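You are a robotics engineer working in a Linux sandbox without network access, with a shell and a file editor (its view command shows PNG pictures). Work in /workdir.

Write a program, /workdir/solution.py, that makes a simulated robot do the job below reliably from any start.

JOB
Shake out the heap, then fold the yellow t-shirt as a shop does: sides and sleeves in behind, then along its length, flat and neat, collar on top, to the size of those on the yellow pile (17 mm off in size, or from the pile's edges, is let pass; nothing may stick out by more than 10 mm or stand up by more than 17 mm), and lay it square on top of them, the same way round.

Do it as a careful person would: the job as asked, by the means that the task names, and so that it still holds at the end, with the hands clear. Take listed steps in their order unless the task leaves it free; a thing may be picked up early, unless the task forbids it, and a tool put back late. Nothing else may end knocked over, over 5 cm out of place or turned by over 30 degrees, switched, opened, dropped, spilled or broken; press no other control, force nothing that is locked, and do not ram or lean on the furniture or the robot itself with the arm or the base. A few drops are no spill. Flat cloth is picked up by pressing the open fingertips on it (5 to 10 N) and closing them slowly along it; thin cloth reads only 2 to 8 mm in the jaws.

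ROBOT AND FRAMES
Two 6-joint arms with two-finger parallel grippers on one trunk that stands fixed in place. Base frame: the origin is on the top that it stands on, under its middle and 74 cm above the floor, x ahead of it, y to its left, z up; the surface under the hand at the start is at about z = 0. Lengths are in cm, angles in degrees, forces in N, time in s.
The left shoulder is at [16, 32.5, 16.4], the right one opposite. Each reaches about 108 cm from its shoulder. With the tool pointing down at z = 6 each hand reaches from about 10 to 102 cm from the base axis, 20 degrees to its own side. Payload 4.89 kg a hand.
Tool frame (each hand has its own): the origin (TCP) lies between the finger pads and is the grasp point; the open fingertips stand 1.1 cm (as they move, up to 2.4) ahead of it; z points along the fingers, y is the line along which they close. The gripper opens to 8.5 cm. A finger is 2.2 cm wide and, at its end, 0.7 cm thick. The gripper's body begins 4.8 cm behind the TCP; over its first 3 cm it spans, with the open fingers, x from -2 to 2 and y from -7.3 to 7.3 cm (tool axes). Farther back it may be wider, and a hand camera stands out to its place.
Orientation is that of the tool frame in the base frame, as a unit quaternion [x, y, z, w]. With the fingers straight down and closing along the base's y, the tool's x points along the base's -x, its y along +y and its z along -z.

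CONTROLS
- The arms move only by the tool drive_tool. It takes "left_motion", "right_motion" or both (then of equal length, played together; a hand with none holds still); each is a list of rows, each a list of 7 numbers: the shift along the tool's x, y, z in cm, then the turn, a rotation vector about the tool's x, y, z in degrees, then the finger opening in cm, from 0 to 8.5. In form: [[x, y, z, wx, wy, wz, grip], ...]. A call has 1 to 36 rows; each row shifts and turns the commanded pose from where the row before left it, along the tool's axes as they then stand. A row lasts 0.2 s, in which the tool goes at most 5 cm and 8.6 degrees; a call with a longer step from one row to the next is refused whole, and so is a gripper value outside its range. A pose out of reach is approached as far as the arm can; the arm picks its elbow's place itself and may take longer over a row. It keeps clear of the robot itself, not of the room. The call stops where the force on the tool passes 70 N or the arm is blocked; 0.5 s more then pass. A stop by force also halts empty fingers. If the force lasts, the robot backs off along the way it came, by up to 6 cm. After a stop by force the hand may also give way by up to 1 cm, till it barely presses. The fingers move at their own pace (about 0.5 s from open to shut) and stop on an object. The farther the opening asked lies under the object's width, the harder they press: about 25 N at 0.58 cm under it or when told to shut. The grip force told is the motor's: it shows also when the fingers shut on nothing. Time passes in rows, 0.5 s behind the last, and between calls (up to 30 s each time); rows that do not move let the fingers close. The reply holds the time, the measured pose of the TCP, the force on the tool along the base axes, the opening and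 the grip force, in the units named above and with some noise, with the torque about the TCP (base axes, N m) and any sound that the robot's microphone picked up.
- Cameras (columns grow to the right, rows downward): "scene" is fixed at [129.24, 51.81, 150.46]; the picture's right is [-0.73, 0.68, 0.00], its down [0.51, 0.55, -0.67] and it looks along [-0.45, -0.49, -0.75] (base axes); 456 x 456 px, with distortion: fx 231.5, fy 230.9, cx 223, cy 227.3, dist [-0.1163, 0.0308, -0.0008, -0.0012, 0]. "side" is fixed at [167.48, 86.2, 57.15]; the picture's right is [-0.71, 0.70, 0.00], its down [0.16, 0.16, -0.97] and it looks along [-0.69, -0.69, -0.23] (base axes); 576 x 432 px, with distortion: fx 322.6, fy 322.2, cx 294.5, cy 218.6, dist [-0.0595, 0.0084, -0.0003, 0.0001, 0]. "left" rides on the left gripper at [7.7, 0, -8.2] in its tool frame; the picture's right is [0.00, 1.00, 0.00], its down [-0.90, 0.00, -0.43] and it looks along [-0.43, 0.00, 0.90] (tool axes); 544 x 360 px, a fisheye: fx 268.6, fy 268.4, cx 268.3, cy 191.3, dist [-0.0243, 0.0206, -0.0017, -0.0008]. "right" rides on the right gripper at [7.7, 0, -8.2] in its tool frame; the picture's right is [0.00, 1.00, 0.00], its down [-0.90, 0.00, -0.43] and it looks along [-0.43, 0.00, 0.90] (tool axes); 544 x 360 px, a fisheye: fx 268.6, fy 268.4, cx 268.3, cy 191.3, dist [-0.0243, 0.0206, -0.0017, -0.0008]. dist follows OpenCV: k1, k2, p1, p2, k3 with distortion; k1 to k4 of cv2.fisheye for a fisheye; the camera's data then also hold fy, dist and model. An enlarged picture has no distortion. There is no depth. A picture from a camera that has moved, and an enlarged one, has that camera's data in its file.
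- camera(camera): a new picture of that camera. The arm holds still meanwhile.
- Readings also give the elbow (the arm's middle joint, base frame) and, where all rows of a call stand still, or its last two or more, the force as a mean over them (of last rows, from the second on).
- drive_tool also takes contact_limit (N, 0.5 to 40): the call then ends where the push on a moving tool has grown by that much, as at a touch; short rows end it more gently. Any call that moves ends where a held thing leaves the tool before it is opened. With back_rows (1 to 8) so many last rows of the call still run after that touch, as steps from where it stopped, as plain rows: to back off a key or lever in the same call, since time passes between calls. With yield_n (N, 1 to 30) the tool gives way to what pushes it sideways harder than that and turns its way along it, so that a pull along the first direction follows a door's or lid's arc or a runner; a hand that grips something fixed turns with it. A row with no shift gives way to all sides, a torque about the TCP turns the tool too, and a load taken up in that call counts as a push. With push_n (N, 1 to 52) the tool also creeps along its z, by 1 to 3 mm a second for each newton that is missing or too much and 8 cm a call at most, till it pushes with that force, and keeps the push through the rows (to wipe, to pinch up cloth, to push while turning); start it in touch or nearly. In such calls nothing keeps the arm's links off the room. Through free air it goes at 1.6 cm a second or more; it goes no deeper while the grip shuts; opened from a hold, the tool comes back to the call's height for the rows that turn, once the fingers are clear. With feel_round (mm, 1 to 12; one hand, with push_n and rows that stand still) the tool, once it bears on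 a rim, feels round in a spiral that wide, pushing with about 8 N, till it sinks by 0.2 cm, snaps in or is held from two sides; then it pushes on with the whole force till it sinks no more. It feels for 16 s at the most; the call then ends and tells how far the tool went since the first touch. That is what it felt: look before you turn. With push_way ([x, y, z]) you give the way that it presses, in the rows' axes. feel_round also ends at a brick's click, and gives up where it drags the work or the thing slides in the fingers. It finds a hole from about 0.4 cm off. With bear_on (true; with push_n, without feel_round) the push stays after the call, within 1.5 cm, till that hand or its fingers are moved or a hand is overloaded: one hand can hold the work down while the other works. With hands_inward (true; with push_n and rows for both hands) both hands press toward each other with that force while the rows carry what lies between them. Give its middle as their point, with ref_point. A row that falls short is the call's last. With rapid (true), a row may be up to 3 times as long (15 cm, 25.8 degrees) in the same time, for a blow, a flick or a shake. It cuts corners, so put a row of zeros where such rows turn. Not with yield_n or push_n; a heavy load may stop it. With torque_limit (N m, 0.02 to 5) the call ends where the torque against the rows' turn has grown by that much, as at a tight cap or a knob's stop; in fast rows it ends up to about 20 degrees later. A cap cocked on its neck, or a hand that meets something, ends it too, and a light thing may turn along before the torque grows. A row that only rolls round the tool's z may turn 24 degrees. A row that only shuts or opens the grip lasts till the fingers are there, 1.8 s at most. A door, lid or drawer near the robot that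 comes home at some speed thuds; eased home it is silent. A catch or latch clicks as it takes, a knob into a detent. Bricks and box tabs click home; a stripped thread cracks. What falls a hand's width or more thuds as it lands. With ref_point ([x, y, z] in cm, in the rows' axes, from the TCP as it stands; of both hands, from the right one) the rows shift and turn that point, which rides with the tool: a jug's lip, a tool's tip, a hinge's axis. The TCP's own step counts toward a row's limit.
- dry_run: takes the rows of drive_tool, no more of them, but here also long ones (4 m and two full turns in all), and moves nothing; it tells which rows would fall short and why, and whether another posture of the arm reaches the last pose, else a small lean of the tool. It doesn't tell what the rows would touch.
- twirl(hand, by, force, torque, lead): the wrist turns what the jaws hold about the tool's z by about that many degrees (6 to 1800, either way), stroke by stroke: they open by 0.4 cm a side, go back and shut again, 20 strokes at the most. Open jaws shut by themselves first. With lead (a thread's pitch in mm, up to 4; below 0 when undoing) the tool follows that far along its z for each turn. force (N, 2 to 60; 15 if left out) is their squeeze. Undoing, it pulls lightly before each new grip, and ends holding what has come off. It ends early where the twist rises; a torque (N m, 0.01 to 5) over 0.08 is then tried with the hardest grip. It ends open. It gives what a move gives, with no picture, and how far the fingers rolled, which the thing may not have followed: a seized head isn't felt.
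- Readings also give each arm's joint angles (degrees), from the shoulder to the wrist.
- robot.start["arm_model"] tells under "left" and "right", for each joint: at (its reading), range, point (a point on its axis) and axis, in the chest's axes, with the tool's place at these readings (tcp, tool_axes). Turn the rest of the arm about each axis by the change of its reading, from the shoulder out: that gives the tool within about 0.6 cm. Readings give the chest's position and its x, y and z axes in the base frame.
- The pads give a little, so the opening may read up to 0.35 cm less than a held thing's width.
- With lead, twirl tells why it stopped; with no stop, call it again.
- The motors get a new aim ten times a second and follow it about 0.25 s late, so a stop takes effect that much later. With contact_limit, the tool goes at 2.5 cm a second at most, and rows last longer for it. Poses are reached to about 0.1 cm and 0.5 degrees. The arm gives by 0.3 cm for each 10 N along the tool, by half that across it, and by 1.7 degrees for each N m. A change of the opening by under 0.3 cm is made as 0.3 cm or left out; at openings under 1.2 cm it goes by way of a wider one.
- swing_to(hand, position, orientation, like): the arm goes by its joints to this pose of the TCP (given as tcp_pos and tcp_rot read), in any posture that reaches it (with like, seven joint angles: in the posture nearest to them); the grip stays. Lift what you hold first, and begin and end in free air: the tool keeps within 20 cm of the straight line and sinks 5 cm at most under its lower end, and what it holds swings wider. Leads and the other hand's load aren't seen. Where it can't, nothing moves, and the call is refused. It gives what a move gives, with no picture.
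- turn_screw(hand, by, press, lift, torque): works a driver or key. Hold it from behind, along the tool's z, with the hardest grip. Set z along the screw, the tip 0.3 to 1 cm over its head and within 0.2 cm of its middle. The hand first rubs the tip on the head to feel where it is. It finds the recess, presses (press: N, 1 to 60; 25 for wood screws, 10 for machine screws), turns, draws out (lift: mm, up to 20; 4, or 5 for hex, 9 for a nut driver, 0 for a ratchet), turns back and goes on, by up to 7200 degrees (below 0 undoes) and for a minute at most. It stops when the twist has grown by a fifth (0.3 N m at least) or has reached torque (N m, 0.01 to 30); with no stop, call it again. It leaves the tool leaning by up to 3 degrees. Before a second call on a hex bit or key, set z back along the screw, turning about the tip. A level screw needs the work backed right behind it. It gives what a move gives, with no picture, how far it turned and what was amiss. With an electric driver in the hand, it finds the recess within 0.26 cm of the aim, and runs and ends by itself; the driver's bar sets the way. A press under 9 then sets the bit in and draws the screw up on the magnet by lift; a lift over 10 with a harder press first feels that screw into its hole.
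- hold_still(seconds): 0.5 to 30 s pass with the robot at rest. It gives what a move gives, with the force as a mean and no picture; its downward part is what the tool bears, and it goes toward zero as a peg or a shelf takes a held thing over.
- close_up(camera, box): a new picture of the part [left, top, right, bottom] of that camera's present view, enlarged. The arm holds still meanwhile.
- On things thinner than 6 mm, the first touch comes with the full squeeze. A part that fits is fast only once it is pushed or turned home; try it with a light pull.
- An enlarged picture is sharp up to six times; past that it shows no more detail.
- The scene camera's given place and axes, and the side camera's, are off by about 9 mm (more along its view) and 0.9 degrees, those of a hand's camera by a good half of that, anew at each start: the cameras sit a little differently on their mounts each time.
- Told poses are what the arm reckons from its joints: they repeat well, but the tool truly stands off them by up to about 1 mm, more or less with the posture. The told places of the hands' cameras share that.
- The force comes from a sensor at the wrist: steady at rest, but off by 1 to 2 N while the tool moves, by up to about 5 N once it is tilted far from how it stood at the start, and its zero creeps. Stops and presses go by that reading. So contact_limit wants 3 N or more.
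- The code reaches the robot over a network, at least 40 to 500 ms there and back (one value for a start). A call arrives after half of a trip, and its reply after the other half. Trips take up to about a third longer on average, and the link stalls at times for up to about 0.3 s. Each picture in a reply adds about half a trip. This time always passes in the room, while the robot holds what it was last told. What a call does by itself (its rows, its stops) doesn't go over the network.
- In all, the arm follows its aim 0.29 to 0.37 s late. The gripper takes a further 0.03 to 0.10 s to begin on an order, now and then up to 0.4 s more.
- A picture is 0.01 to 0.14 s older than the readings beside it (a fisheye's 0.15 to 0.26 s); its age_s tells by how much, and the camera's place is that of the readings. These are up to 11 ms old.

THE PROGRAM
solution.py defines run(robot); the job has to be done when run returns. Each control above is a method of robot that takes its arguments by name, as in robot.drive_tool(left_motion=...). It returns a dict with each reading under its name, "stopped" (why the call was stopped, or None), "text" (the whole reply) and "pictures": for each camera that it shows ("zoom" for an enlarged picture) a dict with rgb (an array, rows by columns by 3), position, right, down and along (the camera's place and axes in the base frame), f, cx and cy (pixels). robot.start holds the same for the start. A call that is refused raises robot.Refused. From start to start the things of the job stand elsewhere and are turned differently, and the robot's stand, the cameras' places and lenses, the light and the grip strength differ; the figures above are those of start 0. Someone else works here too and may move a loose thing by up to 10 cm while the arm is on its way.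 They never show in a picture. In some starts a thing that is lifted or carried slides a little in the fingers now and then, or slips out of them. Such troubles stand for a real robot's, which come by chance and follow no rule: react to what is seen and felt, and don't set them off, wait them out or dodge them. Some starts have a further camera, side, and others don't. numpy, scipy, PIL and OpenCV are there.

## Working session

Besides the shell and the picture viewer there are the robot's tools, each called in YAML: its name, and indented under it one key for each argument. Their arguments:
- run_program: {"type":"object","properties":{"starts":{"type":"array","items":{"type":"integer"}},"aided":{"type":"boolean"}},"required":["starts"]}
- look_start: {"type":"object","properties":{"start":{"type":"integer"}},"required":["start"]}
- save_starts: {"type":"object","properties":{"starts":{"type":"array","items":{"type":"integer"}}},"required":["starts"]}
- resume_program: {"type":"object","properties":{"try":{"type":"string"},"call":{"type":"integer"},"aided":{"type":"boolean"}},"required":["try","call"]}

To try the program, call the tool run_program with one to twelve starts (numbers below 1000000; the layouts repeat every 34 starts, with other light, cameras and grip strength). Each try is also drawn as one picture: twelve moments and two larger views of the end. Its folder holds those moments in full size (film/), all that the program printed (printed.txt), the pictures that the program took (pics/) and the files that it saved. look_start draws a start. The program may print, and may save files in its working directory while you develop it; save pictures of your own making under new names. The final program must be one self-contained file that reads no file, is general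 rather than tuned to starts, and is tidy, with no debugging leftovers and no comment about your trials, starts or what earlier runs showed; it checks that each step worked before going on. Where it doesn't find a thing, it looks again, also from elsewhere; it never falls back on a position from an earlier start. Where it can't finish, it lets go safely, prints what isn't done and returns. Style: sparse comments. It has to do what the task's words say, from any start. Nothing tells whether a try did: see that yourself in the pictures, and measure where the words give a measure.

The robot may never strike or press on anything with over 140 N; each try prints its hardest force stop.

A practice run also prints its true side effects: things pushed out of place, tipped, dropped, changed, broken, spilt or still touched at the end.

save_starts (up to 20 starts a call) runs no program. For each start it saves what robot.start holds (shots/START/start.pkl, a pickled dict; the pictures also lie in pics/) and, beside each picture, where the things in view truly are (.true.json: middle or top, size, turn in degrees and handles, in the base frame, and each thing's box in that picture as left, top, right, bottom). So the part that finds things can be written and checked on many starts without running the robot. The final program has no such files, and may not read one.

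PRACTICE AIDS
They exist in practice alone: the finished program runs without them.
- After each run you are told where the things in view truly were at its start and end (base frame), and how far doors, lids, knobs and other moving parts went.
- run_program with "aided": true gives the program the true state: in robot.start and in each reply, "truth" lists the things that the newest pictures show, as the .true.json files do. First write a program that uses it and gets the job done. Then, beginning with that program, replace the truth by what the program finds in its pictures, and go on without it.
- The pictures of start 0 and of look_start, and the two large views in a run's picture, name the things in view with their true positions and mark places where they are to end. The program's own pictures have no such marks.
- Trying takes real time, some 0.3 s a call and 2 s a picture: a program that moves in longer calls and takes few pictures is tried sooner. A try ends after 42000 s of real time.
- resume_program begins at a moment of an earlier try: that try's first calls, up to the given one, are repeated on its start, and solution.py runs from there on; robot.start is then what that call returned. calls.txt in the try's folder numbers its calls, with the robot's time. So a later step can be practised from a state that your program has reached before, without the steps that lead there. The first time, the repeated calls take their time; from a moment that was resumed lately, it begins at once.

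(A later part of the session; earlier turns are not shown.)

```bash
cd /workdir; cat src/i_eyes.py; cat tools/sim.py tools/build.sh
```

```text
# ---------------------------------------------------------------- looking

SURVEY = [pose((48, 26), 50, 0, 8.5, (8, 0)), pose((42, 26), 48, -75, 8.5, (3, -10)),
          pose((22, 18), 48, 0, 8.5, (45, 0)), pose((45, 25), 45, 70, 8.5, (3, 8))]
MIRROR = np.array([1, -1, 1, -1, 1, -1, 1])


class Eyes:
    """The two hand cameras."""

    def __init__(self, rig):
        self.rig, self.errors, self.table = rig, np.zeros((2, 6)), None
        self.lenses = [View(rig.robot.start["pictures"][hand]) for hand in HANDS]
        rot = rotations(rig.state[0])
        self.mount_place, self.mount_axes = (self.lenses[0].place - rig.state[0, :3]) @ rot, self.lenses[0].axes @ rot

    def shoot(self, i, around=None):
        if around is None:
            reply = self.rig.robot.camera(camera=HANDS[i])
        else:
            spots = self._pixels(i, self.rig.state[i], around)
            limit = self.lenses[i].clear.shape[::-1]
            box = np.clip([spots.min(0), spots.max(0)], 0, limit).round().astype(int)
            reply = self.rig.robot.close_up(camera=HANDS[i], box=box.ravel().tolist())
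        view = View(reply["pictures"][HANDS[i] if around is None else "zoom"], i)
        view.hide(*blockers(self.rig.arms, self.rig.state, i))
        view.remount(self.errors[i])
        keep(TAG[0], dict(pic=reply["pictures"][HANDS[i] if around is None else "zoom"], state=self.rig.state.copy(), truth=reply.get("truth"), cam=HANDS[i], errors=self.errors))  # dev
        tell(reply)  # dev
        return view

    def survey(self, rise=0.0):
        views = []
        for state in SURVEY:
            state = changed(state, (0, -rise, rise))
            self.rig.travel(state, state * MIRROR)
            self.rig.settle()
            views += [self.shoot(0), self.shoot(1)]
        self.errors = calibrate(views)
        return views

    def _camera(self, states):
        rots = rotations(states)
        return states[..., :3] + rots @ self.mount_place, self.mount_axes @ rots.swapaxes(-1, -2)

    def _pixels(self, i, states, points):
        places, axes = self._camera(states)
        return self.lenses[i].project((points - places[..., None, :]) @ axes.swapaxes(-1, -2))

    def _vantage(self, points, distance, earlier, apart):
        """The hand, and the states of both, for a good view of the points from above and not as the earlier ones."""
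        rig, count, middle, best = self.rig, 400, points.mean(0), (np.inf,)
        for i in (0, 1):
            states = np.zeros((count, 2, 7))
            yaws = rig.random.uniform(-np.pi, np.pi, count)
            states[:, i, 3], states[..., 6] = np.degrees(yaws), 8.5
            states[:, i, 4:6] = 14 * np.c_[np.cos(yaws), np.sin(yaws)] + rig.random.normal(0, 14, (count, 2))
            places, axes = self._camera(states[:, i])
            sights = unit(axes[:, 2] - 0.21 * axes[:, 1])
            farther = rig.random.uniform(0.85, 1.15, (count, 1))
            states[:, i, :3] = middle - distance * farther * sights - places
            costs = (1 + sights[:, 2]) * 30 + 10 * (farther[:, 0] - 1) ** 2
            costs += np.linalg.norm(states[:, i, :3] - rig.state[i, :3], axis=1) / 50
            costs += np.abs([rig.unwound(i, state)[3] - rig.state[i, 3] for state in states[:, i]]) / 90
            for view in earlier:
                costs += np.maximum(0, apart - np.degrees(np.arccos(sights @ unit(middle - view.place)))) ** 2 / 10
            spots = self._pixels(i, states[:, i], points)
            outside = ((spots < 5) | (spots > np.array(self.lenses[i].clear.shape[::-1]) - 5)).any(-1)
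            eyes = self._camera(states[:, i])[0][:, None] + 0 * points
            lines = np.stack([eyes + unit(points - eyes), points + 0 * eyes], -2)
            for k, parked in enumerate(self._parking(1 - i)):
                states[:, 1 - i] = parked
                links, radii = blockers(rig.arms, states, i)
                hidden = outside | (segment_gaps(lines, links) < radii).any(-1)
                total = costs + 40 * hidden.mean(1) + 3 * strain(rig.room(states)) + 0.7 * (k > 0)
                total += np.maximum(0, -15 - MAP.sample(self.table, states[..., :2])).sum(1)
                best = min(best, (total.min(), i, states[total.argmin()].copy()), key=lambda entry: entry[0])
        return best[1:]

    def _parking(self, i):
        state, arm = self.rig.state[i], self.rig.arms[i]
        ways = [way * np.sign(arm.base[1]) for way in (-50, 0, 50, 110)]
        return [changed(state, z=max(state[2], 20), grip=8.5)] + [pose(arm.base[:2] + 36 * heading(way), 30, way, 8.5) for way in ways]

    def look(self, centre, z, radius, distance, apart=18.0, enlarged=True):
        """Two views of that disc, from directions that many degrees apart."""
        points = np.array([at(centre + radius * share * heading(way), z) for share in (0.5, 1) for way in range(0, 360, 30)])
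        points = points[enlarged | (MAP.sample(self.table, points[:, :2]) > -2)]
        views = []
        for _ in range(6):
            i, states = self._vantage(points, distance, views, apart)
            try:
                self.rig.travel(*states)
            except Trouble as trouble:
                print("Looking from elsewhere:", trouble)
                continue
            self.rig.settle()
            views.append(self.shoot(i, points if enlarged else None))
            if len(views) == 2:
                return views
        raise Trouble("the cameras cannot be brought over the work")


class Shape:
    """The outline of one yellow thing on a level plane, and the middle of its print's red part (None if unseen)."""

    def __init__(self, views, centre, z, table, shunned):
        self.grid = grid = Grid(centre, 45, 0.2)
        xy = grid.points()[..., :2]
        allowed = (MAP.sample(table, xy) > 0) & (MAP.sample(shunned, xy) < 0.5)
        seen, yellow, patches, red = zip(*(self._layers(*view.flat(grid, z), allowed) for view in views))
        pieces = grid.pieces(grid.close(votes(yellow, seen) > 0.99, -0.35), 100)
        if not pieces:
            raise Trouble("nothing yellow is seen there")
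        self.mask = ndimage.binary_fill_holes(pieces[0])
        self.depth, self.rim, self.inner = grid.depth(self.mask), grid.outline(self.mask), xy[self.mask][::7]
        self.area, self.centre = self.mask.sum() * grid.cell ** 2, self.inner.mean(0)
        within = grid.grow(grid.fill(hull(self.rim)), 0.5)
        reds = grid.pieces((votes(red, seen) > 0.4) & within, 8)
        self.red = xy[reds[0]].mean(0) if reds else None
        self.printed = xy[reds[0] | (votes(patches, seen) > 0.4) & within & grid.grow(reds[0], 8)].mean(0) if reds else None
        self.reds = [(xy[r].mean(0).round(1).tolist(), round(r.sum() * 0.04, 1)) for r in reds]  # dev
        self.cut = (grid.sample(grid.depth(np.any(seen, axis=0)), self.rim) < 0.7).mean()

    def _layers(self, rgb, seen, allowed):
        grid = self.grid
        yellow, red = colours(rgb, seen & allowed)
        yellow = grid.close(yellow & seen & allowed, 0.3)
        shade = grey(rgb)
        busy = (grid.blur((shade - grid.blur(shade, 0.5)) ** 2, 0.6) > 0.075 ** 2) & seen & allowed
        patches, red = (grid.close(grid.close(busy & layer, 0.4), -thin) for layer, thin in ((~yellow, 0.9), (red, 0.5)))
        return seen, ndimage.binary_fill_holes(yellow), patches, red

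    def red_side(self, frame):
        """How far the print's red part lies toward v, from the print's middle and the shirt's; 0 without a print."""
        return 0.0 if self.red is None else frame.uv(2 * self.red - self.printed)[1]

    def inside(self, point, depth):
        """The nearest spot that lies that deep in the cloth."""
        deep = self.grid.points()[self.depth >= depth][:, :2]
        return deep[np.linalg.norm(deep - point, axis=1).argmin()]

    def hem(self, halves=(HALF_WIDTH, HALF_WIDTH), reach=13.0, angles=range(0, 360, 10)):
        """The frame in which the hem and the ends of the two sides fit the outline best, and their mean miss."""
        marks = np.array([(LENGTH, v) for v in np.linspace(1.5 - halves[1], halves[0] - 1.5, 12)]
                         + [(LENGTH - u, v) for u in np.linspace(2, reach, 8) for v in (halves[0], -halves[1])])

        def misses(guess):
            return self.grid.sample(self.depth, Frame(guess[:2], guess[2]).xy(marks - [LENGTH, 0]))

        def miss(guess):
            printed = self.red is not None and (self.red - guess[:2]) @ heading(guess[2]) > -10
            return np.minimum(np.abs(misses(guess)), 2.5).mean() + printed

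        guesses = []
        for angle in angles:
            u, v = Frame((0, 0), angle).uv(self.inner).T
            band = v[u > u.max() - 10]
            guesses.append([*Frame((0, 0), angle).xy((u.max() - 1, (band.min() + band.max() - halves[0] + halves[1]) / 2)), angle])
        fits = [least_squares(misses, guess, loss="cauchy", f_scale=0.5, x_scale=[1, 1, 4], diff_step=1e-3).x for guess in sorted(guesses, key=miss)[:6]]
        best = min(fits, key=miss)
        return Frame(best[:2] - LENGTH * heading(best[2]), best[2]), miss(best)

    def edge(self, frame, side, low, high):
        """How far out the outline runs on that side, at each cm between the two u."""
        u, v = frame.uv(self.rim).T
        return np.array([np.max(side * v[np.abs(u - spot) < 0.5], initial=0.0) for spot in np.arange(low, high + 0.1)])

    def hem_corner(self, frame, side, across, depth):
        """The spot that far across the hem and that deep in it."""
        end = self.edge(Frame(frame.origin, frame.angle - 90), 1, -side * across, -side * across)[0]
        return self.inside(frame.xy((min(end, LENGTH + 1) - depth, side * across)), depth - 0.1)

    def box(self, angle):
        """The rectangle of a folded shirt whose u runs about along that angle."""
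        frame = Frame(self.centre, angle)
        for _ in range(2):
            reach = int(np.ptp(frame.uv(self.rim)[:, 0]) / 2 - 4)
            left, right = (self.edge(frame, side, -reach, reach) for side in (1, -1))
            slope, offset = np.polyfit(np.arange(-reach, reach + 1), (left - right) / 2, 1)
            frame = Frame(frame.xy((0, offset)), frame.angle + math.degrees(math.atan(slope)))
        ahead, behind = (np.percentile(self.edge(Frame(frame.origin, frame.angle - 90), side, -7, 7), 80) for side in (1, -1))
        return Box(frame.xy(((ahead - behind) / 2, 0)), frame.angle, ahead + behind, np.median(left + right))

    def corners(self):
        """The tips of the outline, each with its sharpness."""
        ring = hull(self.rim)
        near = [(np.linalg.norm(self.inner - point, axis=1) < 3.5).sum() * 7 * self.grid.cell ** 2 for point in ring]
        chosen = []
        for k in np.argsort(near):
            if all(dist(ring[k], point) > 5 for point, _ in chosen):
                chosen.append((ring[k], 1 - near[k] / (0.5 * math.pi * 3.5 ** 2)))
        return chosen


def relief(views, grid, heights):
    """The height of each cell, where the weave looks the same in all views."""
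    def weave(view, z):
        image = cv2.cvtColor(view.flat(grid, z)[0], cv2.COLOR_RGB2GRAY)
        image = grid.blur(image, 0.08) - grid.blur(image, 0.5)
        return image / np.sqrt(grid.blur(image ** 2, 0.6) + 2.0)

    costs = np.array([grid.blur(np.var([weave(view, z) for view in views], axis=0), 0.7) for z in heights])
    best = np.clip(costs.argmin(0), 1, len(heights) - 2)
    below, there, above = (np.take_along_axis(costs, best[None] + k, 0)[0] for k in (-1, 0, 1))
    return heights[best] + (heights[1] - heights[0]) * np.clip((below - above) / (2 * (below - 2 * there + above) + 1e-9), -1, 1)


def as_pile(views, centre, table, shunned=False):
    """The folded shirts that the views show there, with the side of their print's red part; None for anything else."""
    heights = relief(views, Grid(centre, 6, 0.1), np.arange(0.5, 14, 0.25))
    top = float(np.median(heights))
    shape = Shape(views, centre, top - 0.8, table, shunned | (np.linalg.norm(MAP.points()[..., :2] - centre, axis=-1) > 19))
    middle, sides, angle = cv2.minAreaRect(shape.rim.astype(np.float32))
    log("as_pile", top, np.median(np.abs(heights - top)), shape.area / np.prod(sides), sides, shape.reds, shape.cut)  # dev
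    if np.median(np.abs(heights - top)) > 0.4 or shape.area < 0.82 * np.prod(sides) or shape.red is None:
        return None
    angle += 90 * (sides[1] > sides[0])
    box = shape.box(angle + 180 * ((shape.red - middle) @ heading(angle) < 0))
    pile = Box(box.centre, box.angle, box.length + 0.7, box.width + 0.7, top + 0.6)
    pile.red_side = shape.red_side(pile)
    log("pile", pile.centre.round(2), np.round([pile.angle, pile.length, pile.width, pile.top, pile.red_side], 2))  # dev
    return pile
"""kinematic fake with a crude renderer"""
import pickle,sys,os,json,glob,time,traceback
G={}; exec(compile(open('/workdir/solution.py').read(),'/workdir/solution.py','exec'),G); globals().update({k:v for k,v in G.items() if not k.startswith('__')})
G['keep']=lambda *a:None
VERB=os.environ.get('V','1')
G['log']=lambda *a:print(*a) if VERB!='0' else None
G['say']=(lambda *a:None) if VERB!='2' else G['say']
ld=lambda f:pickle.load(open(f,'rb'))
TB=ld('/tmp/TB.pkl');TH=ld('/tmp/TH.pkl')
rng=np.random.default_rng(1)
NO=cv2.GaussianBlur(rng.normal(0,1,(1024,1024)).astype('f4'),(0,0),1.5); NO/=NO.std()
BIG=cv2.GaussianBlur(rng.normal(0,1,(1024,1024)).astype('f4'),(0,0),9); BIG/=BIG.std()
def tex(T,xy,cell=0.12): return cv2.remap(T,((xy/cell)%1023).astype('f4'),None,cv2.INTER_LINEAR)
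def truth(s):
    T={}
    for f in glob.glob(f'/workdir/shots/{s}/pics/*.true.json'):
        for t in json.load(open(f))['things']:
            if t['name']=='yellow t-shirt': T['shirt']=t
            if t['name']=='folded yellow t-shirt' and t['centre'][2]>3: T['pile']=t
    return T
SURVEYS=[0,1,2,9,12,15,17,18,20,27,28,32]
UG=Grid((20,0),40,0.1)
class Fake:
    Refused=RuntimeError
    def __init__(s,i):
        s.start=ld(f'/workdir/shots/{i}/start.pkl'); s.cur=dict(s.start); T=truth(i); s.arms={h:Arm(s.start,h) for h in HANDS}
        c=np.array(T['shirt']['centre'][:2]); k=min(SURVEYS,key=lambda k:dist(truth(k)['shirt']['centre'][:2],c))
        s.table=MAP.fill(TB[k]); s.others=np.any([s.table&False]+list(TH[k][1]),0)
        s.pile=Frame(np.array(T['pile']['centre'][:2]),T['pile']['yaw']+270)
        oc=np.array(T['shirt']['own_corners'])[2:,:2]; m=oc.mean(0); s.frame=Frame(m,bearing(oc[0]-oc[1])); d=dist(*oc)/2+1
        s.poly=np.array([(d,0),(4,7),(-4,7),(-d,0),(-4,-7),(4,-7)]); s.kind='heap'; s.face=(-1)**i; s.print=None
        s.P={h:np.array(s.start[h+'_tcp_pos'],float) for h in HANDS}; s.R={h:Rotation.from_quat(s.start[h+'_tcp_rot']).as_matrix() for h in HANDS}
        s.g={h:8.5 for h in HANDS}; s.held={h:False for h in HANDS}; s.trail=[]; s.awake=0; s.minroom=99
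    def tips(s): return np.array([s.P[h]+2.4*s.R[h][:,2] for h in HANDS])
    def drive_tool(s,**kw):
        s.cur=dict(s.cur,stopped=None,text=''); n=max(len(kw.get(h+'_motion',[])) for h in HANDS); assert 0<n<=36
        for k in range(n):
            was=any(s.held.values())
            for h in HANDS:
                if h+'_motion' not in kw: continue
                r=kw[h+'_motion'][k]; m=3 if kw.get('rapid') else 1
                assert np.linalg.norm(r[:3])<=5*m and np.linalg.norm(r[3:6])<=8.6*m and 0<=r[6]<=8.5,r
                s.P[h]=s.P[h]+s.R[h]@np.array(r[:3]); s.R[h]=s.R[h]@Rotation.from_rotvec(r[3:6],degrees=True).as_matrix()
                if r[6]==0 and s.g[h]>0: s.held[h]=s.tips()[HANDS.index(h),2]<2; s.pinched=s.tips()[:,:2]; s.trail=[]
                if r[6]>0: s.held[h]=False
                s.g[h]=r[6]
            sol=[s.arms[h].solve(s.P[h],s.R[h]) for h in HANDS]; s.minroom=min(s.minroom,sol[0][2],sol[1][2],arms_gap(sol[0][1],sol[1][1]))
            if was: s.trail.append(s.tips()[:,:2]); s.awake+=.2
            if was and not any(s.held.values()): s.released()
            if kw.get('contact_limit')==4:
                span={'heap':43,'rect':29.5,'flat':29.5}.get(s.kind,30); t=s.tips(); over=dist(*t)-span
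                if over>0:
                    for h,sg in zip(HANDS,(-1,1)): s.P[h]=s.P[h]+sg*over/2*unit(t[0]-t[1])
                    s.cur['stopped']='touch'; break
        for h in HANDS:
            R=s.R[h]; low=s.P[h][2]+2.38*R[2,2]-1.1*abs(R[2,0]); F=max(0,0.3-low)*33; j=s.arms[h].solve(s.P[h],R)[0]
            s.cur.update({h+'_tcp_pos':np.round(s.P[h]+[0,0,.03*F],2).tolist(),h+'_tcp_rot':list(Rotation.from_matrix(R).as_quat()),h+'_width':0.3 if s.held[h] else s.g[h],h+'_joint angles':[j[0],j[1],0,*j[2:]],h+'_wrist_force':[0,0,round(F,1)]})
        s.cur['clock']+=n*.2+.7
        return s.cur
    def released(s):
        L,R=s.trail[-1]; mid=(L+R)/2; way=unit(perp(L-R)); way*=np.sign(way@(mid-np.mean(s.trail[-6],0)))
        if s.kind=='heap':
            s.frame=Frame(mid+10*way,bearing(-way)); s.kind='rect'; H=[(11,0),(11,22.5),(14,21),(19,16),(44,16)]
            s.poly=np.array(H+[(u,-v) for u,v in H[::-1]]); s.print=(13,19,-s.face)
        elif s.kind in('rect','flat') and (s.frame.uv(s.pinched)[:,0]>30).all():
            sg=np.sign(s.frame.uv(s.pinched[0])[1]); s.frame=Frame(mid-41.7*way,bearing(way)); s.face*=sg*np.sign(s.frame.uv(L)[1])
            s.poly=OUTLINE.copy(); s.kind='flat'; s.print=(11,20,1) if s.face<0 else None
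        elif s.kind in('flat','fold1'):
            a,b=s.frame.uv(s.pinched),s.frame.uv(s.trail[-1]); sg=np.sign(a[0,1]); cr=(sg*(a[:,1]+b[:,1])/2-1.25+.55).mean()
            m=UG.fill(s.poly)&(sg*UG.points()[...,1]<cr); s.poly=UG.outline(m)[::3]; s.kind={'flat':'fold1','fold1':'fold2'}[s.kind]
        elif s.kind=='fold2' and s.frame.uv(s.pinched)[0,0]>35: s.poly=UG.outline(UG.fill(s.poly)&(UG.points()[...,0]<22.5))[::3]; s.kind='fold3'
        elif s.kind in('fold2','fold3'): s.kind='done'; s.poly=s.poly*0; print('   placed at',s.pile.uv(s.trail[-1]).round(1).tolist())
        else: print('   ?? unexpected release',s.kind)
        print('   FAKE ->',s.kind,s.frame.origin.round(1),round(s.frame.angle,1),'face',s.face)
    def hold_still(s,seconds): s.cur=dict(s.cur); s.cur['clock']+=seconds; return s.cur
    def render(s,pic,shape):
        v=View(dict(pic,rgb=np.zeros((*shape,3),'u1'))); rays=v.rays(np.stack(np.meshgrid(np.arange(shape[1]),np.arange(shape[0])),-1))
        hit=lambda z:(v.place+rays*((z-v.place[2])/np.minimum(rays[...,2:],-1e-3)))[...,:2]
        xy=hit(0); im=np.array([90,80,70.])*(1+.1*tex(BIG,hit(-74),.5))[...,None]
        on=MAP.sample(s.table,xy)>.5; im[on]=(np.array([170,155,135.])*(1+.02*tex(NO,xy)+.035*tex(BIG,xy,.2))[...,None])[on]
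        on=MAP.sample(s.others,xy)>.5; im[on]=(np.array([150,160,170.])*(1+.3*np.sign(tex(NO,xy,.5)))[...,None])[on]
        def cloth(uv,on,pr):
            im[on]=(np.array([200,160,65.])*(1+.05*tex(NO,uv))[...,None])[on]
            if pr:
                p=on&(uv[...,0]>pr[0])&(uv[...,0]<pr[1])&(abs(uv[...,1])<6); chk=(1+.4*np.sign(np.sin(uv[...,0]*4)*np.sin(uv[...,1]*4)))[...,None]
                im[p]=(np.array([110,110,125.])*chk)[p]; p&=abs(uv[...,1]-1.6*pr[2])<1.2; im[p]=(np.array([170,90,70.])*chk)[p]
        if s.kind!='done':
            uv=s.frame.uv(hit(.4)); cloth(uv,UG.sample(UG.fill(s.poly),uv)>.5,s.print)
        if s.kind=='heap':
            for z in (2,4,6,8): uv=s.frame.uv(hit(z)); cloth(uv+z*7,np.linalg.norm(uv,axis=-1)<7.5-.6*z,None)
        for z in (1,2,3,4,5): uv=s.pile.uv(hit(z)); cloth(uv,(abs(uv)<[11.45,9.45]).all(-1),(1,8,1) if z==5 else None)
        return dict(pic,rgb=np.clip(im,0,255).astype('u1'))
    def pic(s,h):
        R=s.R[h]; return dict(s.start['pictures'][h],position=s.P[h]+R@[7.7,0,-8.2],right=R[:,1],down=R@[-.902,0,-.431],along=R@[-.431,0,.902])
    def camera(s,camera): return {'pictures':{camera:s.render(s.pic(camera),(360,544))}}
    def close_up(s,camera,box):
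        p=s.pic(camera); v=View(p); q=v.rays([box[:2],box[2:],(box[0],box[3]),(box[2],box[1])])@v.axes.T; q=q[:,:2]/q[:,2:]; lo,hi=q.min(0),q.max(0); f=540/(hi-lo).max()
        p=dict(p,f=f,fy=f,cx=-lo[0]*f,cy=-lo[1]*f,model=None); return {'pictures':{'zoom':s.render(p,tuple(((hi-lo)*f).astype(int)[::-1]))}}
if __name__=='__main__':
    os.makedirs('/tmp/fk',exist_ok=True); os.chdir('/tmp/fk')
    for i in sys.argv[1:]:
        print('== start',i); t=time.time(); f=Fake(int(i))
        try: G['run'](f)
        except Exception: traceback.print_exc()
        print('== end',i,f.kind,'clock %.0f awake %.0f minroom %.1f cpu %.0f'%(f.cur['clock'],f.awake,f.minroom,time.time()-t),flush=True)
#!/bin/bash
cd /workdir; cat $(ls src/[a-y]_*.py) src/dev.py "$@" > solution.py
```

```bash
cd /workdir; python -c "
import pickle
for i in (0,2,12,28):
    s=pickle.load(open(f'shots/{i}/start.pkl','rb'))
    print(i,s['chest position'],s['chest axes'])
    for h in ('left','right'):
        m=s['arm_model'][h]; print(h,m['point'][:3],m['axis'][:3])
"; cat tools/scn.py; ls runs; cat /tmp/pc.py
```

```text
0 [-0.0, -0.0, 16.39] [[1.0, -0.0002, 0.0], [0.0002, 1.0, 0.0], [0.0, 0.0, 1.0]]
left [[6.0, 42.0, 0.0], [16.05, 32.54, 0.0], [16.05, 32.54, 0.0]] [[0.0, 0.0, -1.0], [-0.728, 0.6855, 0.0], [0.0, 0.0, 0.0]]
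right [[6.0, -42.0, 0.0], [-3.23, -31.74, 0.0], [-3.23, -31.74, 0.0]] [[0.0, 0.0, 1.0], [-0.6691, 0.7432, 0.0], [0.0, 0.0, 0.0]]
2 [-0.0, 0.0, 16.39] [[1.0, -0.0002, 0.0], [0.0002, 1.0, 0.0], [0.0, 0.0, 1.0]]
left [[6.0, 42.0, 0.0], [-0.07, 29.61, 0.0], [-0.07, 29.61, 0.0]] [[0.0, 0.0, -1.0], [0.44, 0.898, 0.0], [0.0, 0.0, 0.0]]
right [[6.0, -42.0, 0.0], [12.41, -29.78, 0.0], [12.41, -29.78, 0.0]] [[0.0, 0.0, 1.0], [0.4646, 0.8855, 0.0], [0.0, 0.0, 0.0]]
12 [0.01, 0.01, 16.38] [[1.0, 0.0, 0.0], [0.0, 1.0, 0.0], [0.0, 0.0, 1.0]]
left [[6.0, 42.0, 0.0], [15.05, 31.58, 0.0], [15.05, 31.58, 0.0]] [[0.0, 0.0, -1.0], [-0.6555, 0.7552, 0.0], [0.0, 0.0, 0.0]]
right [[6.0, -42.0, 0.0], [-1.78, -30.6, 0.0], [-1.78, -30.6, 0.0]] [[0.0, 0.0, 1.0], [-0.5637, 0.826, 0.0], [0.0, 0.0, 0.0]]
28 [-0.01, 0.01, 16.39] [[1.0, 0.0, 0.0], [0.0, 1.0, 0.0], [0.0, 0.0, 1.0]]
left [[6.0, 42.0, 0.0], [15.9, 32.39, 0.0], [15.9, 32.39, 0.0]] [[0.0, 0.0, -1.0], [-0.7174, 0.6966, 0.0], [0.0, 0.0, 0.0]]
right [[6.0, -42.0, 0.0], [-2.83, -31.4, 0.0], [-2.83, -31.4, 0.0]] [[0.0, 0.0, 1.0], [-0.6401, 0.7683, 0.0], [0.0, 0.0, 0.0]]
exec(open('/workdir/tools/lib.py').read())
TB=ld('/tmp/TB.pkl');TH=ld('/tmp/TH.pkl')
def truth(s):
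    T={}
    for f in glob.glob(f'/workdir/shots/{s}/pics/*.true.json'):
        for t in json.load(open(f))['things']:
            if t['name']=='yellow t-shirt': T['shirt']=t
            if t['name']=='folded yellow t-shirt' and t['centre'][2]>3: T['pile']=t
    return T
def scene_of(s):
    T=truth(s); st=ld(f'/workdir/shots/{s}/start.pkl')
    class R: start=st
    rig=Rig(R); c=np.array(T['shirt']['centre'][:2])
    k=min(SURVEYS,key=lambda k:dist(truth(k)['shirt']['centre'][:2],c))
    sc=Scene(rig,MAP.fill(TB[k]),TH[k][1]); p=T['pile']
    sc.set_pile(Box(np.array(p["centre"][:2]),p["yaw"]+270,22.9,18.9,5.0))
    return rig,sc,T
def show(pl,rig):
    if pl.states is None: return 'none'
    L=pl.states[...,4:6]; n=np.linalg.norm(L,axis=-1)
    return 'cost %.1f tw %s pinch %s max %s end %s room %.1f'%(pl.cost,pl.twists,L[1].round().tolist(),n.max(0).round(),L[-4].round().tolist(),rig.room(densify(pl.states)).min())
def parts(arm,st):
    rot=rotations(st); j,l,r=arm.solve(st[:3],rot)
    own=segment_gaps(l[:3],l[5:])-LINK_RADII[:3,None]-LINK_RADII[5:]
    hand=segment_gaps(l[4:5],l[8:])-LINK_RADII[4]-LINK_RADII[8:]
    mast=segment_gaps(MAST,l[2:])-MAST_RADII[:,None]-LINK_RADII[2:]
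    a=np.unravel_index(own.argmin(),own.shape); m=np.unravel_index(mast.argmin(),mast.shape)
    return 'r%.1f j%s own%d-%d %.1f hand %.1f mast%d-%d %.1f'%(r,j.round().astype(int),a[0],a[1]+5,own.min(),hand.min(),m[0],m[1]+2,mast.min()),l
def explain(rig,pl):
    for st,g in zip(pl.states,pl.stages):
        a,b=parts(rig.arms[0],st[0]),parts(rig.arms[1],st[1]); G=segment_gaps(a[1],b[1])-LINK_RADII[:,None]-LINK_RADII
        print(g,st[0,:6].round().astype(int),a[0],'|',st[1,:6].round().astype(int),b[0],'| gap %.1f'%G.min(),[int(x) for x in np.unravel_index(G.argmin(),G.shape)])
def loose(pl,path,twists=FLIPS):
    """best plan regardless of clearance"""
    coarse=np.broadcast_to(LEANS,(len(path.marks),*LEANS.shape)); best=None
    for pair in twists:
        cost,chain=pl.together([pl.options(i,path,pair[i],coarse) for i in (0,1)],1e9)
        fine=[pl.options(i,path,pair[i],LEANS[chain[i]][:,None]+NUDGES) for i in (0,1)]; cost,chain=pl.together(fine,1e9)
        st=np.stack([side[0][np.arange(len(p)),p] for side,p in zip(fine,chain)],1)
        if best is None or cost<best.cost: best=Plan(cost,st,path.stages,pair)
    return best
003_start9
004_start9
005_start21
005_start29
005_start9
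006_start0
006_start1
006_start12
006_start15
006_start17
006_start18
006_start2
006_start20
006_start27
006_start28
006_start32
006_start9
007_start11
007_start14
007_start16
007_start17
007_start19
007_start2
007_start21
007_start25
007_start29
007_start9
008_start2
009_start2
010_start2
011_start2
012_start0
012_start1
012_start10
012_start11
012_start14
012_start2
012_start3
012_start4
012_start6
012_start7
012_start8
012_start9
013_start11
013_start14
013_start16
013_start17
013_start19
013_start2
013_start21
013_start29
013_start3
013_start6
013_start7
013_start9
014_start0
014_start1
014_start10
014_start13
014_start14
014_start17
014_start2
014_start29
014_start3
014_start4
014_start7
014_start8
exec(open('/workdir/tools/scn.py').read())
log=lambda *a:None
for s in sys.argv[1:]:
    try: rig,sc,T=scene_of(int(s))
    except KeyError as e: print(s,'no truth',e); continue
    out=[]; pl=Planner(rig,sc)
    for ru in (6,3,0):
        out.append(str(ru)+str([round(float(pl.fit(pile_keys(Path(),sc.pile,side,sc.pile,ru),bound=400).cost),1) for side in (1,-1)]))
    print(s,sc.pile.centre,sc.pile.angle%360,*out,flush=True)
```

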